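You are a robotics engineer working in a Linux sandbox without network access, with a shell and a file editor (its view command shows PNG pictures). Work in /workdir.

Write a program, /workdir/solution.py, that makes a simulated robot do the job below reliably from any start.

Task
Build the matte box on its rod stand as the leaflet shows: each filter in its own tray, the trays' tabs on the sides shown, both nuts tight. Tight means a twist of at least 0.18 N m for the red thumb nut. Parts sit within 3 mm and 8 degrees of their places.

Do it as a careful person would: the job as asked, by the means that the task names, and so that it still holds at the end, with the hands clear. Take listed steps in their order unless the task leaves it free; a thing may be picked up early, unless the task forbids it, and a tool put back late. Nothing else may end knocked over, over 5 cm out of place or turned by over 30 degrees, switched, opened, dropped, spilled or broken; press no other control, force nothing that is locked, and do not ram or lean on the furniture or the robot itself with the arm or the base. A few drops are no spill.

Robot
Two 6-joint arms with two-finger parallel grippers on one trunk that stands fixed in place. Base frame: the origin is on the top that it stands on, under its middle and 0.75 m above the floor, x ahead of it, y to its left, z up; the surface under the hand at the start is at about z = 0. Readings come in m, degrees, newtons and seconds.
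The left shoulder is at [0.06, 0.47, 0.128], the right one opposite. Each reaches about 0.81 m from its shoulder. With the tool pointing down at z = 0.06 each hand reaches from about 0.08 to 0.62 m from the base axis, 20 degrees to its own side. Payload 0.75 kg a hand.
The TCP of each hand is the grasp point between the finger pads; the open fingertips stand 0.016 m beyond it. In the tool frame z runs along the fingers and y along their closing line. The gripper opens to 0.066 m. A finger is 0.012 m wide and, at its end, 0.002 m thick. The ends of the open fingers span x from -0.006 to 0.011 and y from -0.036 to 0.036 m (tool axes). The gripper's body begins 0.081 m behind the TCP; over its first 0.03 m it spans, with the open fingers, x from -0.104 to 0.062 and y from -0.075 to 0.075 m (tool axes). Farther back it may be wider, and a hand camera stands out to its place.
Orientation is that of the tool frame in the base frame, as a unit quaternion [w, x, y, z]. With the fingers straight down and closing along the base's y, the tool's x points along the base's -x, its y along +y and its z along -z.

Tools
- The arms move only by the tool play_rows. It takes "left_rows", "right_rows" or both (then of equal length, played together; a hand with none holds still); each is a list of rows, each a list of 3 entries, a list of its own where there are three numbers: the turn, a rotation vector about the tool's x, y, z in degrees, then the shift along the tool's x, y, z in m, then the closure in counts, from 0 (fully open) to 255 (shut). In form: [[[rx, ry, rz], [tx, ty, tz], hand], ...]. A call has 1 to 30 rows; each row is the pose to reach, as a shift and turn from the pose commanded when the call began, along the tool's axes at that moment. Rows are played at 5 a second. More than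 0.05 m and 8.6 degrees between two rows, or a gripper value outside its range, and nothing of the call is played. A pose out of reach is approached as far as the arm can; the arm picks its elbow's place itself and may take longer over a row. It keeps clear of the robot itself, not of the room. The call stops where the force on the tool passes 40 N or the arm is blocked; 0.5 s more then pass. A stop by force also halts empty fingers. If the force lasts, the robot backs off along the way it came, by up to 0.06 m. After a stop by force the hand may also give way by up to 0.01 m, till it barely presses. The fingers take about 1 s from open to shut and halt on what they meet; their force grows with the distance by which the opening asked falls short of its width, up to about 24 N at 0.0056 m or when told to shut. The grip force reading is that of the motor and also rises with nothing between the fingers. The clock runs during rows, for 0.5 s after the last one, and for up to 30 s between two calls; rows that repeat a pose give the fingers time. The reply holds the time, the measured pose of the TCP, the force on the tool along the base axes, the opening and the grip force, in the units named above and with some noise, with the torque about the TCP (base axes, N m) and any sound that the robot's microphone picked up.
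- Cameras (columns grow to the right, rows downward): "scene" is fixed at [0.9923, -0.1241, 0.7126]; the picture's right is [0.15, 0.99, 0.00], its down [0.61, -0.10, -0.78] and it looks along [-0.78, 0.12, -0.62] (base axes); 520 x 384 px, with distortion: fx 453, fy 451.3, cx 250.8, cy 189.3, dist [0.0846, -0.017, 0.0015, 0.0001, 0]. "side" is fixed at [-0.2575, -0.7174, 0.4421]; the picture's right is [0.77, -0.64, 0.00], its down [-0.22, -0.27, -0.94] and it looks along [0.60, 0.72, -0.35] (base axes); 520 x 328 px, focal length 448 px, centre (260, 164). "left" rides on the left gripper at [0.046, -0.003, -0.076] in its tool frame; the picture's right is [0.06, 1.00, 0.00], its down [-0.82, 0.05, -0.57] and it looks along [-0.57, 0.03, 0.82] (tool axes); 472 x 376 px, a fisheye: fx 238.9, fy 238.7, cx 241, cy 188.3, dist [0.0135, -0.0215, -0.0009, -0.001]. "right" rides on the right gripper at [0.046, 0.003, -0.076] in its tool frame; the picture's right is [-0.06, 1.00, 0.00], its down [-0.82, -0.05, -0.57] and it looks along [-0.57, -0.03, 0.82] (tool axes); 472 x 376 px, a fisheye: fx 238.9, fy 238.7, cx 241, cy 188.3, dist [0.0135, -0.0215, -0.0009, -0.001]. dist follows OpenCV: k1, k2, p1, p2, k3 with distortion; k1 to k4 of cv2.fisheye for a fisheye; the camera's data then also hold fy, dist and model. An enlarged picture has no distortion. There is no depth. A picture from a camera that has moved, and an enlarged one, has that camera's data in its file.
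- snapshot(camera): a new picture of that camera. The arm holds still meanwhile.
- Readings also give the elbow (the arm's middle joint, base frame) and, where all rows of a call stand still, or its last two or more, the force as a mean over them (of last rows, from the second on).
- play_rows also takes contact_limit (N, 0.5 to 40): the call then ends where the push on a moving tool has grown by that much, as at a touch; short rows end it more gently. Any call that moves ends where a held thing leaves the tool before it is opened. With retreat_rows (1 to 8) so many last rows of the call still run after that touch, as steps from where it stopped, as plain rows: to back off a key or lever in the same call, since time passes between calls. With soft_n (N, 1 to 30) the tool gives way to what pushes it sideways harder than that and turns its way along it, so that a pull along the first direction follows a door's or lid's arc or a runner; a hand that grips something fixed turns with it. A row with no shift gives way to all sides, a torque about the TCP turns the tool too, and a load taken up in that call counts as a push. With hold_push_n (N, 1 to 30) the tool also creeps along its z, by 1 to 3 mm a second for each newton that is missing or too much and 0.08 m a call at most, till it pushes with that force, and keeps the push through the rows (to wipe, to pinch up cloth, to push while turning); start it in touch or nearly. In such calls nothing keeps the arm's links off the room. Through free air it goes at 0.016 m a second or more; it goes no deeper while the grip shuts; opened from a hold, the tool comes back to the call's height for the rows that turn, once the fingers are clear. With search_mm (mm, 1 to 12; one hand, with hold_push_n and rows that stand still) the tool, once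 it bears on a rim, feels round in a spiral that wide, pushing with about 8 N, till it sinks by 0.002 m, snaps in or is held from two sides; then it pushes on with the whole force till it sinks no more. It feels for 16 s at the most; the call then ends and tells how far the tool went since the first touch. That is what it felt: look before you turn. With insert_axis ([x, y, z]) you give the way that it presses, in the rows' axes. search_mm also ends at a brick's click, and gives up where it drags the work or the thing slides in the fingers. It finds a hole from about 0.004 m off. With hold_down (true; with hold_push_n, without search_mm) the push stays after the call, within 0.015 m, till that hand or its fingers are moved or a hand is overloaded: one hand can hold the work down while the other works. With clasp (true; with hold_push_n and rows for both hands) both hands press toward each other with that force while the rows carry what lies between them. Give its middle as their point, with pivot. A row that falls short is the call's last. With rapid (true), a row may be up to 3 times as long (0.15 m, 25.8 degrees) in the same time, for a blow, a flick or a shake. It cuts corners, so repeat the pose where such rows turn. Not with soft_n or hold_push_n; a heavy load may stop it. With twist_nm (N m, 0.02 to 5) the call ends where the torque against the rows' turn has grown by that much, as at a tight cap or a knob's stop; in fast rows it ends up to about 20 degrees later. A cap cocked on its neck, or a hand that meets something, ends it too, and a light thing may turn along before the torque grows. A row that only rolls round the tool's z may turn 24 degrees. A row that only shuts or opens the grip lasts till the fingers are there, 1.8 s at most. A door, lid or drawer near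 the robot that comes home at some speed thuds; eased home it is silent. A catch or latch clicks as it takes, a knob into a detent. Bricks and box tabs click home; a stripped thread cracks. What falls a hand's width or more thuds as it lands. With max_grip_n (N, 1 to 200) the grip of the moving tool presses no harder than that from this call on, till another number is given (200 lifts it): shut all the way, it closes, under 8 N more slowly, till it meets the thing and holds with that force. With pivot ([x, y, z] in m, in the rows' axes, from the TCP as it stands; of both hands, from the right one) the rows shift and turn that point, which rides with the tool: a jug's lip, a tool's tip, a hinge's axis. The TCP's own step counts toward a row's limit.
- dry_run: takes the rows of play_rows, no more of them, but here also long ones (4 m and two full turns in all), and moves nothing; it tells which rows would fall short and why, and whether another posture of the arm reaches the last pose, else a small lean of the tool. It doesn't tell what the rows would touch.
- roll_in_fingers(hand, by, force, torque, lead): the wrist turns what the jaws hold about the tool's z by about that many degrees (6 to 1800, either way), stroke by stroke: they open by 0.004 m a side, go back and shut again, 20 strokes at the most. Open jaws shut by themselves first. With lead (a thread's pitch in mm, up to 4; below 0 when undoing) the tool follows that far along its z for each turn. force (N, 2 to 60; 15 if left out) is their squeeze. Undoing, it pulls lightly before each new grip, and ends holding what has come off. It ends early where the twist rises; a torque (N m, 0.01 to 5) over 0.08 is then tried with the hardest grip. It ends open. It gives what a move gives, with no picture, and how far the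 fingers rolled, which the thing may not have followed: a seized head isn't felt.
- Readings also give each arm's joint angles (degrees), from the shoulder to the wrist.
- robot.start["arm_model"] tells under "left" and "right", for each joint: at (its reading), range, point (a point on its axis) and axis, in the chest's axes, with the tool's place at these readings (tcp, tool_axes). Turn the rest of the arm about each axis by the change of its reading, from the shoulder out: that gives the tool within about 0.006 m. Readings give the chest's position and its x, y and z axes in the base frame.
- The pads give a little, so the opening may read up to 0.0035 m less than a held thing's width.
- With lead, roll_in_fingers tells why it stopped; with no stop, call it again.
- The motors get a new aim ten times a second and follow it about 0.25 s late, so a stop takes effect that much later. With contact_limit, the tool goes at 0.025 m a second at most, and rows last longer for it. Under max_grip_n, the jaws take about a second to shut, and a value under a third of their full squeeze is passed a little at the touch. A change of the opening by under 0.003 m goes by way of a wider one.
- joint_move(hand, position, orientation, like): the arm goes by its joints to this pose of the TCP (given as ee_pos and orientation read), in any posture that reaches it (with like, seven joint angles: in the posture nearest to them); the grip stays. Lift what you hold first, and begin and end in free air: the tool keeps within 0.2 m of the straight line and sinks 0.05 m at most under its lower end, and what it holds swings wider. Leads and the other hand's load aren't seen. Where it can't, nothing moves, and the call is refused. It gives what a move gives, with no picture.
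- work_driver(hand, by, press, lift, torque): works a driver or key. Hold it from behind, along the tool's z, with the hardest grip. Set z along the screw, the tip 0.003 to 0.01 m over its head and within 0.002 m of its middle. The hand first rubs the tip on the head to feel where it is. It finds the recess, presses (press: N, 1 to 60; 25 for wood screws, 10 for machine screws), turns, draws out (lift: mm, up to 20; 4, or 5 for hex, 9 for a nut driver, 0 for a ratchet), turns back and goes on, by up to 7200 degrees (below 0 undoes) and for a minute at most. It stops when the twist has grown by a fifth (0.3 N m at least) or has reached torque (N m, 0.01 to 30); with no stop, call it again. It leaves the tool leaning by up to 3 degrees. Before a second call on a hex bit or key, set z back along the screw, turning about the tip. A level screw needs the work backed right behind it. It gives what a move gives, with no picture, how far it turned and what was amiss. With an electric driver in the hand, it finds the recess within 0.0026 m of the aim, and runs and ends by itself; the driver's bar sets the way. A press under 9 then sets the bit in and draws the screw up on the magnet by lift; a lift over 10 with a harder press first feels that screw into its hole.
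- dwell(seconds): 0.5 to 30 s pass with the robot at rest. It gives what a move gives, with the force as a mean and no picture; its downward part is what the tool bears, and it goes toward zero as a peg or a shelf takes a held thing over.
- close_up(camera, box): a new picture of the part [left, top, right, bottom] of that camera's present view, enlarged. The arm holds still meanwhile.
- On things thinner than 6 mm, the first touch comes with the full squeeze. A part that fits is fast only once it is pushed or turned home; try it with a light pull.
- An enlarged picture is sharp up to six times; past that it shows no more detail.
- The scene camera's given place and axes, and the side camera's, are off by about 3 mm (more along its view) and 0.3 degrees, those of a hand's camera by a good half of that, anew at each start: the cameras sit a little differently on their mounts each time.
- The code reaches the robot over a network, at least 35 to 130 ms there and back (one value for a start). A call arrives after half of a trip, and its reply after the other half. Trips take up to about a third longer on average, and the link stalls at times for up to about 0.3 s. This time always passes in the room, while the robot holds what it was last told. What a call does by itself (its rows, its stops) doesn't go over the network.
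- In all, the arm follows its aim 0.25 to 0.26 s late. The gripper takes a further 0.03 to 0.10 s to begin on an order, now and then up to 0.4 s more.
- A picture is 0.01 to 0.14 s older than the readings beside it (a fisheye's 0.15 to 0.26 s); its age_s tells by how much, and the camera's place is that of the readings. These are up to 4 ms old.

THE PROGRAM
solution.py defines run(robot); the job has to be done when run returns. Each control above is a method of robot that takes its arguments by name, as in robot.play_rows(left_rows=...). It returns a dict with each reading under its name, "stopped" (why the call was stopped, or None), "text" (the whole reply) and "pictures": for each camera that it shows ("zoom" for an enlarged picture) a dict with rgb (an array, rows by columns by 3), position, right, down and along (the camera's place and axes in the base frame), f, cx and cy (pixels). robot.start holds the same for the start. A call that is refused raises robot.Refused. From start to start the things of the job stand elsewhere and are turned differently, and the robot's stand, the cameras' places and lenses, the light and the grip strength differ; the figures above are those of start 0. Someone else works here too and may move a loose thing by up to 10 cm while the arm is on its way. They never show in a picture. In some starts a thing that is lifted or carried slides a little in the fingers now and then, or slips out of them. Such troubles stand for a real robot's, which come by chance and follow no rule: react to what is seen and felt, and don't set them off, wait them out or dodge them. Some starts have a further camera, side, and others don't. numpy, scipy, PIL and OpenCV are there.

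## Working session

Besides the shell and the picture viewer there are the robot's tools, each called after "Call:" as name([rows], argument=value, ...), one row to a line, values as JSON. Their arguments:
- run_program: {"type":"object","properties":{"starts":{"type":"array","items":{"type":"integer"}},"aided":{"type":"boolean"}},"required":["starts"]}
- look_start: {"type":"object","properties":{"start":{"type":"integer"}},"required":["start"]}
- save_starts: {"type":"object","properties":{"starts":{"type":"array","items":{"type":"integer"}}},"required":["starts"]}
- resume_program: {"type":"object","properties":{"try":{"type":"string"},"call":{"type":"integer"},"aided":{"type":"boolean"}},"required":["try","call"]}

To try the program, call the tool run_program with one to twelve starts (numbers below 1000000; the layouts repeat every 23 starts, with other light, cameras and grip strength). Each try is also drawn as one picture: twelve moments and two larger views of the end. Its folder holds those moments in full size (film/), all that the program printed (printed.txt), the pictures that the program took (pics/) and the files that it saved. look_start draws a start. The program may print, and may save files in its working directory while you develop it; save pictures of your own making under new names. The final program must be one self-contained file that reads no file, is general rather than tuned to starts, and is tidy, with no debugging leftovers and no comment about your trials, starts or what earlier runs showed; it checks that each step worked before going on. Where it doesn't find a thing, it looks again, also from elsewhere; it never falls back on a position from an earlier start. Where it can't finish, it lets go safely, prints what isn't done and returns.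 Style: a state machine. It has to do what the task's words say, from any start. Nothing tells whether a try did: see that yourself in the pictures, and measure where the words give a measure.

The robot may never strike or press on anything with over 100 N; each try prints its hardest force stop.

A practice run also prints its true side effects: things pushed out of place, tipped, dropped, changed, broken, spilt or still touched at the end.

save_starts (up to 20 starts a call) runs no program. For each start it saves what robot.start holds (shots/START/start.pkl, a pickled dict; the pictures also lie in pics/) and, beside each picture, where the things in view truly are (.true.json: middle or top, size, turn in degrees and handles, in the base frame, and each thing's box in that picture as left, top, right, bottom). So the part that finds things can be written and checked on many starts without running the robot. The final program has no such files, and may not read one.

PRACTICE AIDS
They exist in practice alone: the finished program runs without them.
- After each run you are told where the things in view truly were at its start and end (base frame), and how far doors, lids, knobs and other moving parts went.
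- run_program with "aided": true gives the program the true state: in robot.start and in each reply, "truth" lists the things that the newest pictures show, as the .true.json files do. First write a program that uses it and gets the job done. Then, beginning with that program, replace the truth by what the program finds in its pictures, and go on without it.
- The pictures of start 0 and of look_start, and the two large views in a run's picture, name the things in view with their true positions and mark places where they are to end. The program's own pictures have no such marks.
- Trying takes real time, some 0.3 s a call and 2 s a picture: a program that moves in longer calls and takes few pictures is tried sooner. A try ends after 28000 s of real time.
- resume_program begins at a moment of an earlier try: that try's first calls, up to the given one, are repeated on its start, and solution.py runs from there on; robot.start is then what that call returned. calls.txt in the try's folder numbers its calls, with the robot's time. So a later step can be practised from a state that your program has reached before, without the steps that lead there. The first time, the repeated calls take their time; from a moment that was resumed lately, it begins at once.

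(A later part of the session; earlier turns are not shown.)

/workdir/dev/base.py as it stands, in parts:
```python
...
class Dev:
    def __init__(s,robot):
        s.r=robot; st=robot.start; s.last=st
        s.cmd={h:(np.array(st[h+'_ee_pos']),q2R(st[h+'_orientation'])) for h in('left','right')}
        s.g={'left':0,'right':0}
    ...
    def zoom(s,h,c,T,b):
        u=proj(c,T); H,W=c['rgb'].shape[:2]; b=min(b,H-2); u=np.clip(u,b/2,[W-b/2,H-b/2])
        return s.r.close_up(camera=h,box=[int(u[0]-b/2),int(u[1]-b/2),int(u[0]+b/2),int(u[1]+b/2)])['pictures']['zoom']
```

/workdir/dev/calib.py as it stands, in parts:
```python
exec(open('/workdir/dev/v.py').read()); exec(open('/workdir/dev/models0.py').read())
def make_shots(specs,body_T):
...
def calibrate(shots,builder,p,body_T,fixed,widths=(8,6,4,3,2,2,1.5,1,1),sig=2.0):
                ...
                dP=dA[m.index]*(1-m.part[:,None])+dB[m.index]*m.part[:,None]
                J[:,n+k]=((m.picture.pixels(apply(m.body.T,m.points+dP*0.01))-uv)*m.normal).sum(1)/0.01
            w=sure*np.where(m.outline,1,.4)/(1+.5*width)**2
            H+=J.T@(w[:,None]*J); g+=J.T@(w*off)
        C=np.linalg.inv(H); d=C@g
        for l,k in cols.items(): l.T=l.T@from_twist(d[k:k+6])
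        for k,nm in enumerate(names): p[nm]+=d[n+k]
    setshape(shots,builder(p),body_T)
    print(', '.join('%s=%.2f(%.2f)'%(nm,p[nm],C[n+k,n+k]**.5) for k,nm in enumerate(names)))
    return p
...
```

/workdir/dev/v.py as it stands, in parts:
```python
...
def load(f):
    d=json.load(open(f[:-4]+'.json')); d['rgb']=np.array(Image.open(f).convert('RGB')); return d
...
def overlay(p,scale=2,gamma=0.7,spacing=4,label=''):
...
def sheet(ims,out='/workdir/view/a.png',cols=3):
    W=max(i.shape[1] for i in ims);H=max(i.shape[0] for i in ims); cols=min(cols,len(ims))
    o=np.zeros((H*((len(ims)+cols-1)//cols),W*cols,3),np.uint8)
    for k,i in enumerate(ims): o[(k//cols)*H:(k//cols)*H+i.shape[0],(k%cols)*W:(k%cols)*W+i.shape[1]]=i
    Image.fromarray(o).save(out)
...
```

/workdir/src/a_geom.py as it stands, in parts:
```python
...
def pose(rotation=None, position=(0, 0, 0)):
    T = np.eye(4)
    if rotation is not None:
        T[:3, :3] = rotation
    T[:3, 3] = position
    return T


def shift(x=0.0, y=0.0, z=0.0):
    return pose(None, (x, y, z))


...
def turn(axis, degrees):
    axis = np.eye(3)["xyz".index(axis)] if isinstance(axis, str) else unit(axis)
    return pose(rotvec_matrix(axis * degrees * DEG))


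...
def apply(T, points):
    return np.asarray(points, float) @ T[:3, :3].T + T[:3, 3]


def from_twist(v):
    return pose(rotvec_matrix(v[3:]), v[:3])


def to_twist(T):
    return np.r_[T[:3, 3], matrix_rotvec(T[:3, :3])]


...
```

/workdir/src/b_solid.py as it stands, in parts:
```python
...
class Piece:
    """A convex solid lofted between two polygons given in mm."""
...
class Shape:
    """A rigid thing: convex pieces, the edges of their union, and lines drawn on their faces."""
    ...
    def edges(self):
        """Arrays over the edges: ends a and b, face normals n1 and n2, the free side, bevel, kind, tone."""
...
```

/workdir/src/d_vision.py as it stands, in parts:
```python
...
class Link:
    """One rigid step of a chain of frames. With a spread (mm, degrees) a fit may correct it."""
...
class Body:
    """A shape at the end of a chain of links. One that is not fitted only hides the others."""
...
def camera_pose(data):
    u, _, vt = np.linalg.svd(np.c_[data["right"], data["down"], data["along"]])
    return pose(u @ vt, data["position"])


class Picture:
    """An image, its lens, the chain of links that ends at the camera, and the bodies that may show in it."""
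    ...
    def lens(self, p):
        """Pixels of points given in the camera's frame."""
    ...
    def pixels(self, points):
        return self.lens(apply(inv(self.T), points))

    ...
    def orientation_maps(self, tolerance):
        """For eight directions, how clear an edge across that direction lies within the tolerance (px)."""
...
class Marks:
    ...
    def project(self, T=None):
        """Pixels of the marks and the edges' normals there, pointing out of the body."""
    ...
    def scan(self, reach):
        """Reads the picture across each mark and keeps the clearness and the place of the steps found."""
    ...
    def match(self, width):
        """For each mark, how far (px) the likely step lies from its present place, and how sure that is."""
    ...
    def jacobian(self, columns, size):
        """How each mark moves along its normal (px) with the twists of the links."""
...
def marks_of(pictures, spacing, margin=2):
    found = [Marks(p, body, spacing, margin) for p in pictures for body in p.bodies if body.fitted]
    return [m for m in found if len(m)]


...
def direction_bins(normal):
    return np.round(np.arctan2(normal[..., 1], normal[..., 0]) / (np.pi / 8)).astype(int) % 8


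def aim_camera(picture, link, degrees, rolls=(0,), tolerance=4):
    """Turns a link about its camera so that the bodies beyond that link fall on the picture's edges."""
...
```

View /workdir/view/a.png

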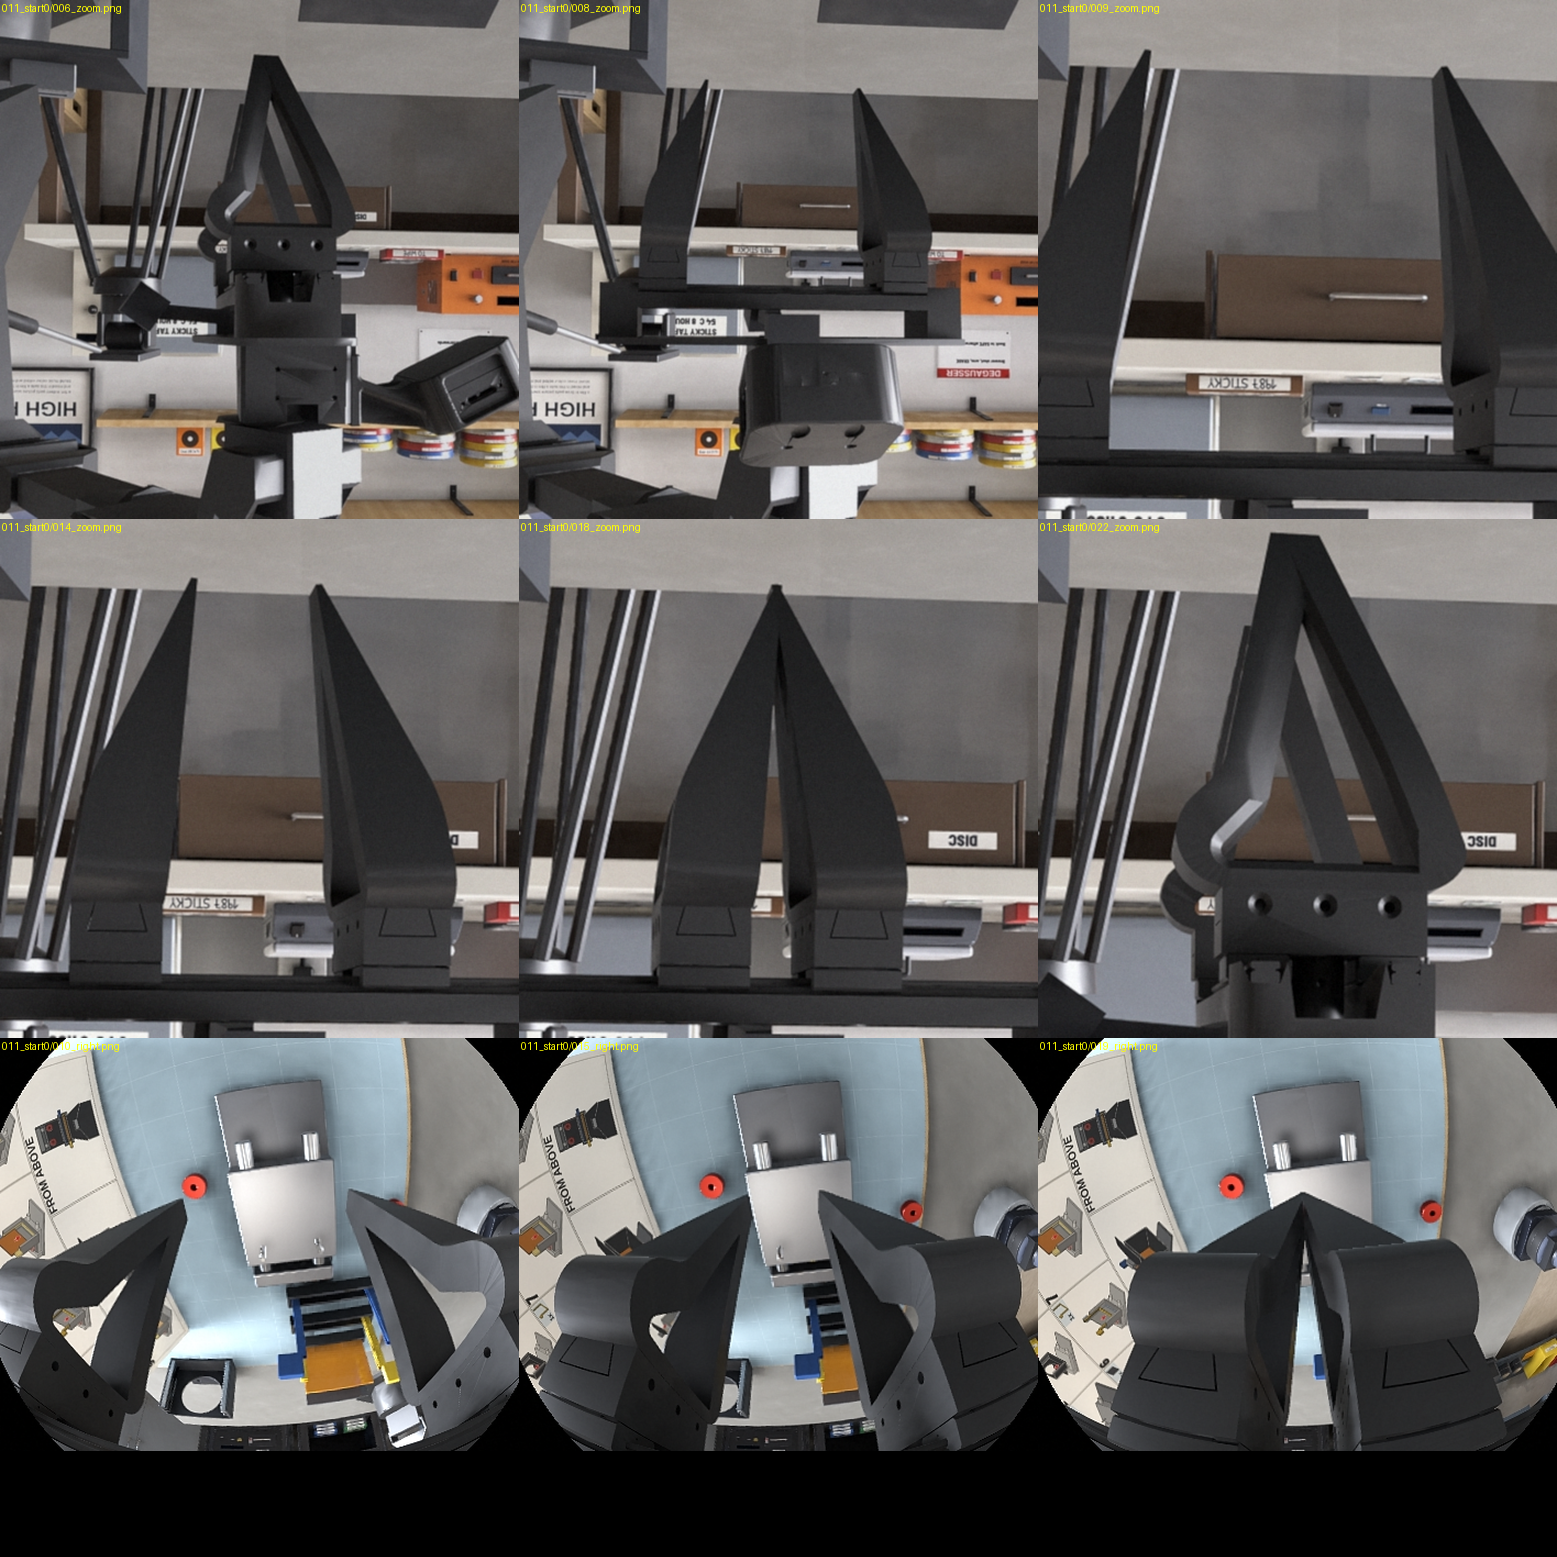

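```bash
cd /workdir && cat > dev/cal2.py <<'EOF'
exec(open('/workdir/dev/v.py').read())
def calibrate(pics,builder,p,fixed=(),widths=(6,4,3,2,1.5,1,1),sig=2.0,spacing=5,quiet=False):
    """pics: Pictures whose bodies carry .key ; builder(p)-> {key:Shape}"""
    names=[k for k in p if k not in fixed]; p=dict(p); p0=dict(p)
    def put(shapes):
        for q in pics:
            for b in q.bodies:
                if getattr(b,'key',None) in shapes: b.shape=shapes[b.key]
    for width in widths:
        shapes=builder(p); put(shapes)
        pert=[builder({**p,n:p[n]+0.01}) for n in names]
        def ends(sh,src):
            A=[];B=[]
            for k,i,j,s0,s1 in src:
                if k<0: a,b=np.array(sh.lines[int(i)])*MM
                else: a,b=sh.pieces[int(k)].points[[int(i),int(j)]]
                A.append(a+s0*(b-a));B.append(a+s1*(b-a))
            return np.array(A),np.array(B)
        D={}
        for key,sh in shapes.items():
            if not any(x.drawn for x in sh.pieces): continue
            src=sh.edges['source']; e0=ends(sh,src)
            D[key]=[[(x-y)/0.01 for x,y in zip(ends(s[key],src),e0)] for s in pert]
        links=[l for q in pics for ch in [q.chain]+[b.chain for b in q.bodies if b.fitted] for l in ch if l.weight is not None]
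        cols={l:6*k for k,l in enumerate(dict.fromkeys(links))}; n=6*len(cols); N=n+len(names)
        H=np.zeros((N,N)); g=np.zeros(N)
        for l,k in cols.items(): H[k:k+6,k:k+6]=l.weight; g[k:k+6]=l.weight@to_twist(inv(l.T)@l.expected)
        H[n:,n:]=np.eye(len(names))/sig**2; g[n:]=np.array([p0[k]-p[k] for k in names])/sig**2
        for m in marks_of(pics,spacing):
            m.scan(int(3*width)+1); off,sure=m.match(width); J=m.jacobian(cols,N)
            uv=m.picture.pixels(apply(m.body.T,m.points))
            for k,(dA,dB) in enumerate(D.get(getattr(m.body,'key',None),[])):
                dP=dA[m.index]*(1-m.part[:,None])+dB[m.index]*m.part[:,None]
                if np.abs(dP).max()>0: J[:,n+k]=((m.picture.pixels(apply(m.body.T,m.points+dP*0.01))-uv)*m.normal).sum(1)/0.01
            w=sure*np.where(m.outline,1,.4)/(1+.5*width)**2
            nz=np.flatnonzero(np.abs(J).sum(0)); Jn=J[:,nz]
            H[np.ix_(nz,nz)]+=Jn.T@(w[:,None]*Jn); g[nz]+=Jn.T@(w*off)
        C=np.linalg.inv(H); d=C@g
        for l,k in cols.items(): l.T=l.T@from_twist(d[k:k+6])
        for k,nm in enumerate(names): p[nm]+=d[n+k]
    put(builder(p))
    if not quiet: print(', '.join('%s=%.2f(%.2f)'%(nm,p[nm],C[n+k,n+k]**.5) for k,nm in enumerate(names)))
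    return p
def kb(key,shapes,chain,fitted=True):
    b=Body(shapes[key],chain,fitted); b.key=key; return b
def tw(T): return to_twist(T)/np.r_[[MM]*3,[DEG]*3]
def rpose(r,h):
    q=r[h+'_orientation']; return pose(Rotation.from_quat([q[1],q[2],q[3],q[0]]).as_matrix(),r[h+'_ee_pos'])
EOF
cat > /tmp/t1.py <<'EOF'
exec(open('/workdir/dev/cal2.py').read())
for s in (0,12,16):
    recs,am=pickle.load(open(f'/workdir/runs/011_start{s}/recs.pkl','rb'))
    for h,r,c,cmd in recs[:4]+recs[-1:]:
        M=inv(rpose(r,h))@camera_pose(c); print(s,h,r[h+'_width'],tw(M),c['f'],c['cx'],c['cy'])
print(am['right'])
print({k:v for k,v in r.items()})
print(open('/workdir/runs/011_start0/calls.txt').read()[:1500])
EOF
python3 /tmp/t1.py
```

```text
0 right 0.0659 [ 46.166   2.194 -77.001 -26.826 -28.442  90.204] 238.9 241.0 188.3
0 right 0.027 [ 46.14    2.367 -76.895 -26.818 -28.472  90.214] 238.9 241.0 188.3
0 right 0.0 [ 46.063   2.485 -76.973 -26.926 -28.521  90.177] 238.9 241.0 188.3
0 right 0.0659 [ 45.637   3.745 -76.85  -26.831 -28.545  90.279] 238.9 241.0 188.3
0 left 0.0659 [ 46.193  -4.272 -75.709 -28.122 -26.374  83.639] 238.9 241.0 188.3
12 right 0.066 [ 46.103   3.31  -76.933 -26.788 -28.394  90.16 ] 238.9 241.0 188.3
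12 right 0.0269 [ 46.077   3.313 -76.894 -26.78  -28.487  90.186] 238.9 241.0 188.3
12 right 0.0 [ 46.339   3.269 -76.722 -26.819 -28.493  90.206] 238.9 241.0 188.3
12 right 0.066 [ 46.826   3.046 -76.882 -26.937 -28.531  90.039] 238.9 241.0 188.3
12 left 0.066 [ 45.488  -2.128 -76.137 -28.002 -26.47   83.593] 238.9 241.0 188.3
16 right 0.066 [ 45.863   3.287 -76.855 -26.83  -28.392  90.2  ] 238.9 241.0 188.3
16 right 0.027 [ 46.455   3.692 -76.809 -26.847 -28.504  90.19 ] 238.9 241.0 188.3
16 right 0.0 [ 46.356   3.576 -77.019 -26.789 -28.49   90.185] 238.9 241.0 188.3
16 right 0.066 [ 46.651   2.697 -76.949 -26.838 -28.443  90.15 ] 238.9 241.0 188.3
16 left 0.066 [ 45.241  -2.004 -75.817 -28.031 -26.452  83.623] 238.9 241.0 188.3
{'at': [60.87, 19.64, 0.0, 54.37, -0.04, 107.21, 60.45], 'range': [[-175.0, 175.0], [-104.0, 70.0], [0.0, 0.0], [2.0, 178.0], [-175.0, 175.0], [-105.0, 126.0], [-175.0, 175.0]], 'point': [[0.06, -0.47, -0.048], [0.06, -0.47, 0.0], [0.06, -0.47, 0.0], [0.1364, -0.3329, 0.2626], [0.23, -0.165, 0.3177], [0.2767, -0.081, 0.3453], [0.2757, -0.083, 0.2405]], 'axis': [[0.0, 0.0, 1.0], [-0.8735, 0.4868, 0.0], [0.0, 0.0, 0.0], [-0.8735, 0.4868, 0.0], [0.4679, 0.8397, 0.2756], [-0.8734, 0.4869, -0.0007], [-0.0097, -0.0188, -0.9998]], 'slides': [False, False, False, False, False, False, False], 'tcp': [0.2749, -0.0848, 0.1456], 'tool_axes': [[-0.9999, -0.0063, 0.0091], [-0.0064, 0.9998, -0.0188], [-0.0089, -0.0188, -0.9998]]}
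{'stopped': None, 'time': 114.8, 'left_ee_pos': [0.2686, 0.1199, 0.2145], 'left_orientation': [-0.111, -0.018, 0.994, 0.003], 'left_ft_force': [4.7, -8.2, 1.9], 'left_mean force': [5.71, -7.99, 2.11], 'left_wrist_torque': [-0.11, -0.02, 0.06], 'left_width': 0.066, 'left_grip_force': 0.1, 'left_joint angles': [54.2, 14.4, 0.0, 74.6, 10.4, 98.6, 57.1], 'left_elbow': [0.1369, 0.363, 0.4041], 'right_ee_pos': [0.2482, -0.4493, 0.2953], 'right_orientation': [-0.001, -0.005, 1.0, 0.01], 'right_ft_force': [0.7, 0.6, 0.3], 'right_mean force': [0.6, 0.32, 0.02], 'right_wrist_torque': [0.0, -0.02, -0.05], 'right_width': 0.066, 'right_grip_force': 0.1, 'right_joint angles': [5.1, -30.4, 0.0, 105.3, 1.1, 105.1, 4.7], 'right_elbow': [-0.0398, -0.4791, 0.417], "left joints allow a turn about the tool's z of": [230.0, -110.0], 'chest position': [-0.0002, -0.0, 0.128], 'chest axes': [[1.0, 0.0, 0.0], [0.0, 1.0, 0.0], [0.0, 0.0, 1.0]]}
1 1.6 s play_rows
2 2.9 s play_rows
3 6.7 s play_rows
4 6.8 s snapshot
5 6.8 s close_up
6 10.2 s play_rows
7 10.3 s close_up
8 10.3 s close_up
9 10.4 s snapshot
10 12.2 s play_rows
11 13.6 s play_rows
12 13.6 s close_up
13 13.7 s snapshot
14 15.5 s play_rows
15 16.8 s play_rows
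16 16.9 s close_up
17 16.9 s snapshot
18 20.3 s play_rows
19 20.4 s close_up
20 24.1 s play_rows
21 26.3 s play_rows
22 26.4 s snapshot
23 29.9 s play_rows
24 30.0 s snapshot
25 32.2 s play_rows
26 32.2 s snapshot
27 35.0 s play_rows
28 35.1 s snapshot
29 37.0 s play_rows
30 37.1 s snapshot
31 39.2 s play_rows
32 39.3 s snapshot
33 43.5 s play_rows
34 43.5 s snapshot
35 47.5 s play_rows
36 47.6 s snapshot
37 49.9 s play_rows
38 50.0 s snapshot
39 51.6 s play_rows
40 51.6 s snapshot
41 53.6 s play_rows
42 53.7 s snapshot
43 55.4 s play_rows
44 55.5 s snapshot
45 59.3 s play_rows
46 59.3 s snapshot
47 63.5 s play_rows
48 63.6 s snapshot
49 65.7 s play_rows
50 65.8 s snapshot
51 66.9 s play_rows
52 66.9 s snapshot
53 70.3 s play_rows
54 73.3 s play_rows
55 73.3 s snapshot
56 76.1 s play_rows
57 76.2 s snapshot
58 80.8 s play_rows
59 80.9 s snapshot
60 83.0 s play_rows
61 83.0 s snapshot
62 85.8 s play_rows
63 85.9 s snapshot
64 87.8 s play_rows
65 87.9 s snapshot
66 89.7 s play_rows
67 89.7 s snapshot
68 93.3 s play_rows
69 93.4 s snapshot
70 97.7 s play_rows
71 97.8 s snapshot
72 101.6 s play_rows
73 101.6 s snapshot
74 105.0 s play_rows
75 105.1 s snapshot
76 106.8 s play_rows
77 106.9 s snapshot
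78 109
```

```bash
cd /workdir && cat > dev/fing.py <<'EOF'
exec(open('/workdir/dev/cal2.py').read())
PF=dict(tz=16,tx0=-1,tx1=11,ti=0,to=2.2, zm=-30,mx0=-24,mx1=19,mi=3,mo=22, zb=-62,bx0=-38,bx1=20,bi=5,bo=27, cx=19,cz=-52,cr=13)
def fingers(p):
    g=type('o',(),p); out={}
    for s,k in((1,'fp'),(-1,'fm')):
        r=lambda z,x0,x1,i,o:[(x0,s*i,z),(x1,s*i,z),(x1,s*o,z),(x0,s*o,z)]
        A,B,C=r(g.tz,g.tx0,g.tx1,g.ti,g.to),r(g.zm,g.mx0,g.mx1,g.mi,g.mo),r(g.zb,g.bx0,g.bx1,g.bi,g.bo)
        out[k]=Shape([Piece(A,B),Piece(B,C,drawn=False),rod(g.cx,g.cz,g.cr,'y',s*g.bi,s*g.bo,12,drawn=False),box(-32,22,s*5,s*27,-81,-62,drawn=False)])
    return out
def fb(sh,w,pre=[]): return [kb('fp',sh,pre+[Link(shift(0,w/2,0))]),kb('fm',sh,pre+[Link(shift(0,-w/2,0))])]
sh=fingers(PF); own=[];ext=[]
for s in (0,12,16):
    recs,am=pickle.load(open(f'/workdir/runs/011_start{s}/recs.pkl','rb'))
    st=pickle.load(open(f'/workdir/shots/{s}/start.pkl','rb'))
    M=Link(inv(rpose(st,'right'))@camera_pose(st['pictures']['right']),(1.7,0.17))
    for h,r,c,cmd in recs[:6]: own.append(Picture(c,[M],fb(sh,r[h+'_width'])))
    fs=sorted(glob.glob(f'/workdir/runs/011_start{s}/pics/*zoom.png'))
    d=[load(f) for f in fs]
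    T90=rpose(recs[0][1],'right'); T0=T90@turn('z',90)
    L90=Link(inv(T90)@camera_pose(d[1]),(12,4)); L0=Link(inv(T0)@camera_pose(d[0]),(12,4))
    ext+=[Picture(d[5],[L0],fb(sh,.066)),Picture(d[2],[L90],fb(sh,.066)),Picture(d[3],[L90],fb(sh,.027)),Picture(d[4],[L90],fb(sh,0))]
    print(tw(M.T),d[5]['f'])
if __name__=='__main__':
    for p in ext:
        if p is ext[0] or p.chain[0] is not last: print(aim_camera(p,p.chain[0],7,rolls=(-6,-3,0,3,6),tolerance=10))
        last=p.chain[0]
    sheet([overlay(p,1) for p in own[:3]+ext[:4]+own[6:8]+ext[4:7]],cols=4)
EOF
python3 dev/fing.py
```

```text
[ 45.891   3.317 -77.114 -26.805 -28.477  90.297] 1360.9
[ 46.648   2.849 -76.59  -26.864 -28.497  90.053] 1360.9
[ 46.69    2.926 -77.099 -26.785 -28.502  90.294] 1358.7
0.5623341339568679
0.5411705688912737
0.46039146747367055
0.49499399704923874
0.4441618136331147
0.4017069574474588
```

View /workdir/view/a.png

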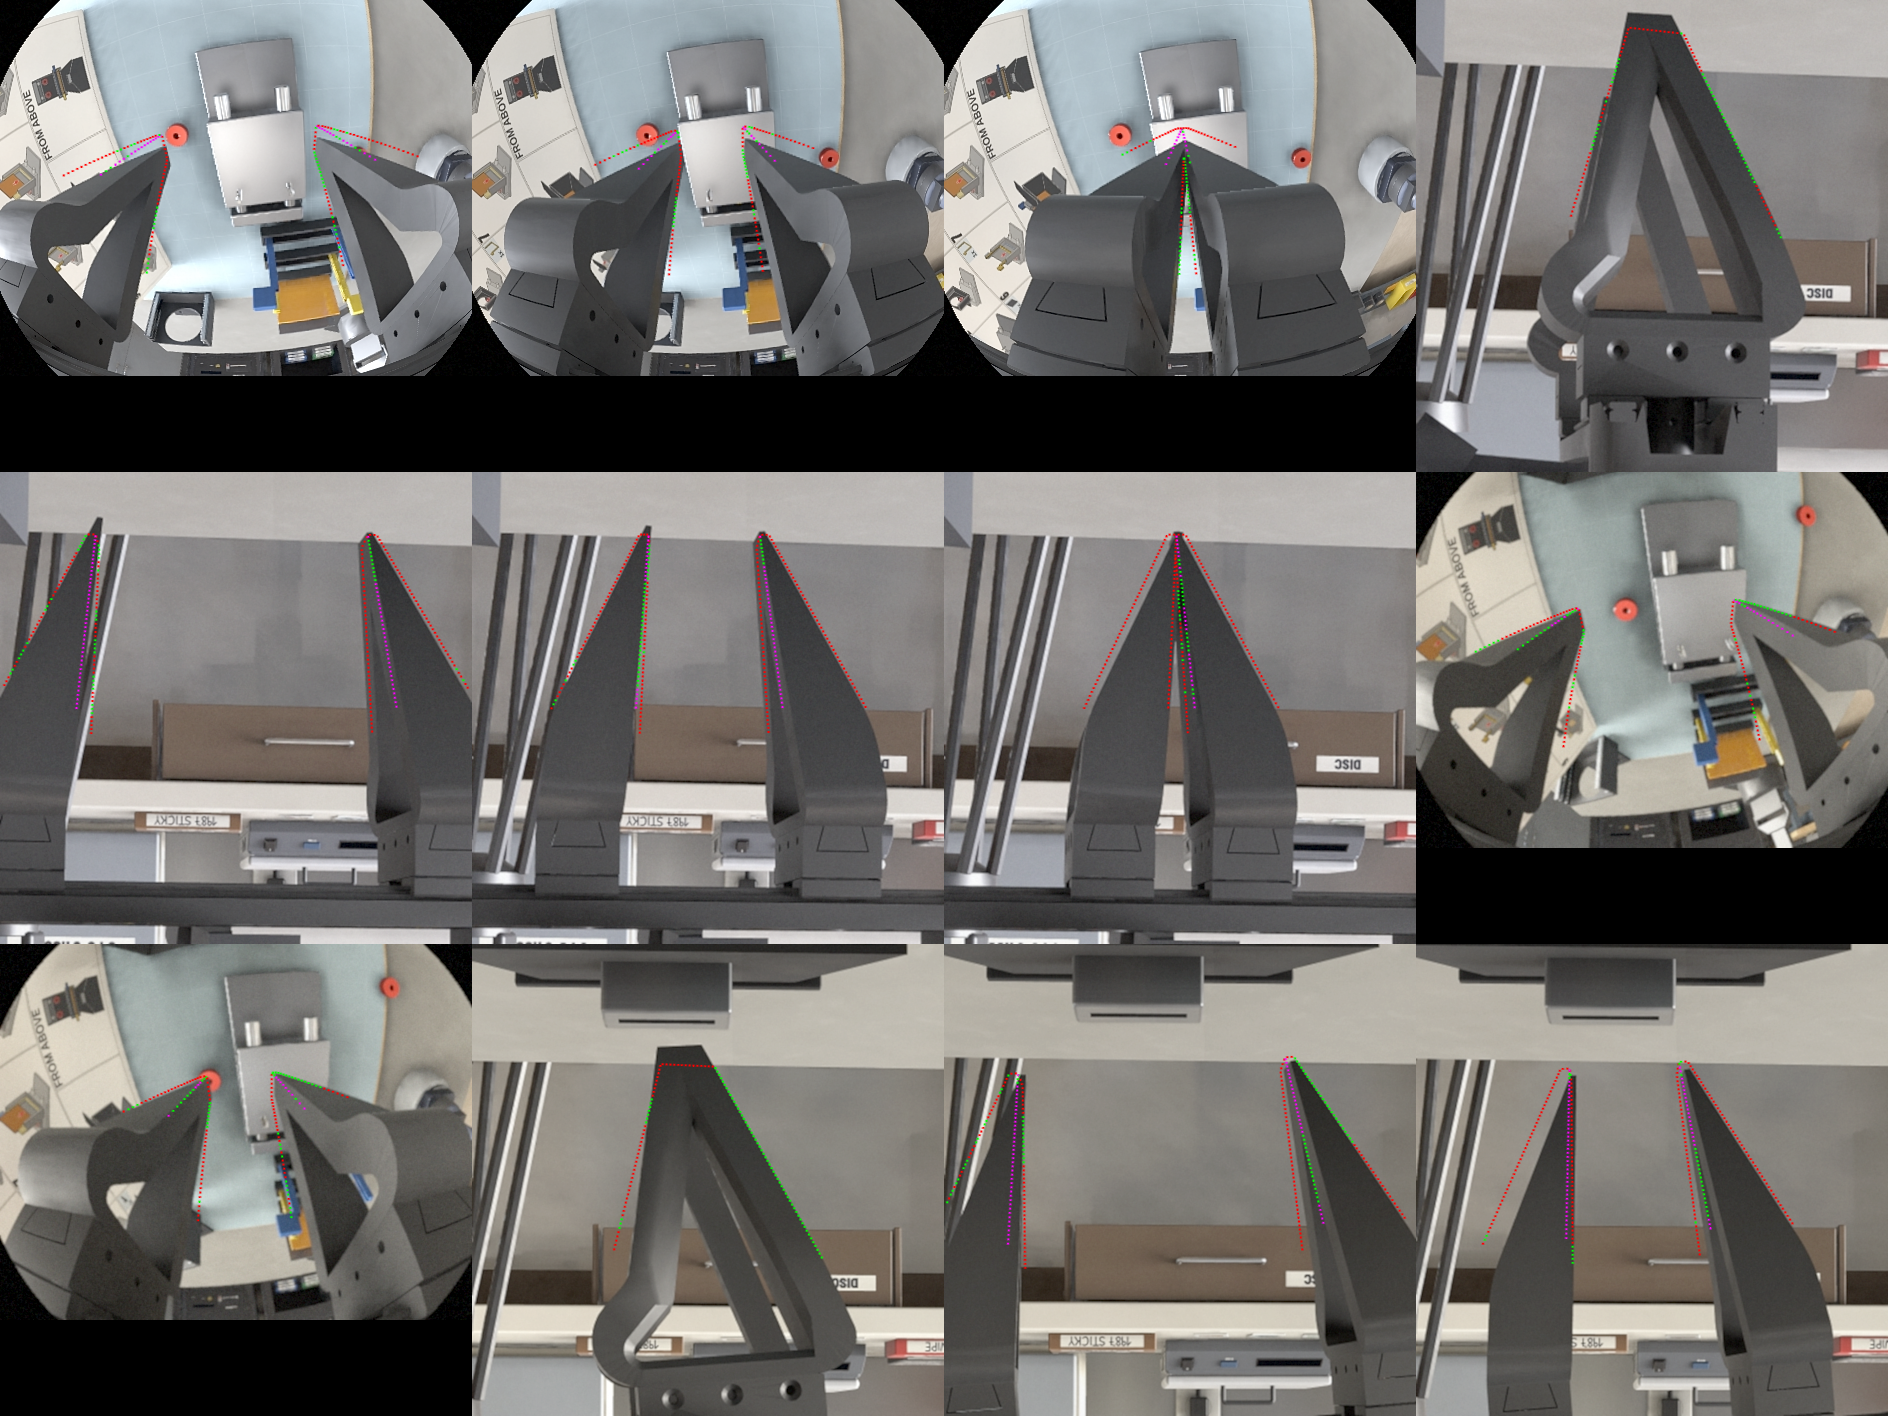

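```bash
cd /workdir && cat > /tmp/t2.py <<'EOF'
__name__='x'
exec(open('/workdir/dev/fing.py').read())
last=None
for p in ext:
    if p.chain[0] is not last: aim_camera(p,p.chain[0],7,rolls=(-6,-3,0,3,6),tolerance=10)
    last=p.chain[0]
PF.update(tx0=-3,tx1=9,to=1.8,mo=21,mx0=-26,mx1=17,mi=4)
sh=fingers(PF)
more=[]
for s in range(40):
    st=pickle.load(open(f'/workdir/shots/{s}/start.pkl','rb'))
    for h in('left','right'):
        c=st['pictures'][h]; M=Link(inv(rpose(st,h))@camera_pose(c),(2.0,0.17))
        more.append(Picture(c,[M],fb(sh,0.066))); more[-1].tag=(s,h)
def coarse(p):
    l=p.chain[0]; m=marks_of([p],3); maps=p.orientation_maps(4); best=(-9,None); T0=l.expected
    bins=[direction_bins(x.project()[1]) for x in m]
    for dx in range(-6,7,1):
      for dy in range(-6,7,1):
        for dz in(-4,0,4):
            T=T0@shift(dx*MM,dy*MM,dz*MM); sc=0
            for x,b in zip(m,bins):
                uv=(p.lens(apply(inv(T)@x.body.T,x.points))+.5).astype(int); sc+=(maps[b,uv[:,1],uv[:,0]]*x.outline).sum()
            if sc>best[0]: best=(sc,T)
    l.T=best[1]
for p in more+own[::6]:
    for b in p.bodies: b.shape=sh[b.key]
    coarse(p)
P=calibrate(own+ext,fingers,PF,fixed=('tz','zm','zb','bx0','bx1','bi','bo','cx','cz','cr'),widths=(12,8,6,4,3,2,1.5,1,1),sig=3)
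P=calibrate(own+ext+more,fingers,P,fixed=('tz','zm','zb','bx0','bx1','bi','bo','cx','cz','cr'),widths=(3,2,1.5,1,1),sig=3)
D=np.array([tw(inv(p.chain[0].expected)@p.chain[0].T) for p in more]); print(D[0::2].mean(0),D[0::2].std(0),D[1::2].mean(0),D[1::2].std(0))
sheet([overlay(p,1) for p in own[:3]+ext[:4]+more[6:8]+ext[4:7]],cols=4)
EOF
time python3 /tmp/t2.py
```

```text
[ 45.891   3.317 -77.114 -26.805 -28.477  90.297] 1360.9
[ 46.648   2.849 -76.59  -26.864 -28.497  90.053] 1360.9
[ 46.69    2.926 -77.099 -26.785 -28.502  90.294] 1358.7
tx0=-1.44(0.83), tx1=8.19(0.82), ti=-1.00(0.03), to=0.55(0.06), mx0=-17.92(0.82), mx1=17.39(0.82), mi=3.39(0.04), mo=20.27(0.14)
tx0=-0.70(0.23), tx1=9.18(0.22), ti=-0.76(0.03), to=0.29(0.06), mx0=-16.18(0.23), mx1=18.30(0.22), mi=3.25(0.04), mo=20.40(0.12)
[ 0.176 -0.227  0.616  0.002  0.011  0.041] [1.195 1.272 2.082 0.029 0.028 0.093] [-0.204 -1.24   1.632  0.011 -0.012  0.026] [1.465 1.073 2.682 0.032 0.029 0.096]
real	0m17.230s
user	0m17.243s
sys	0m1.039s
```

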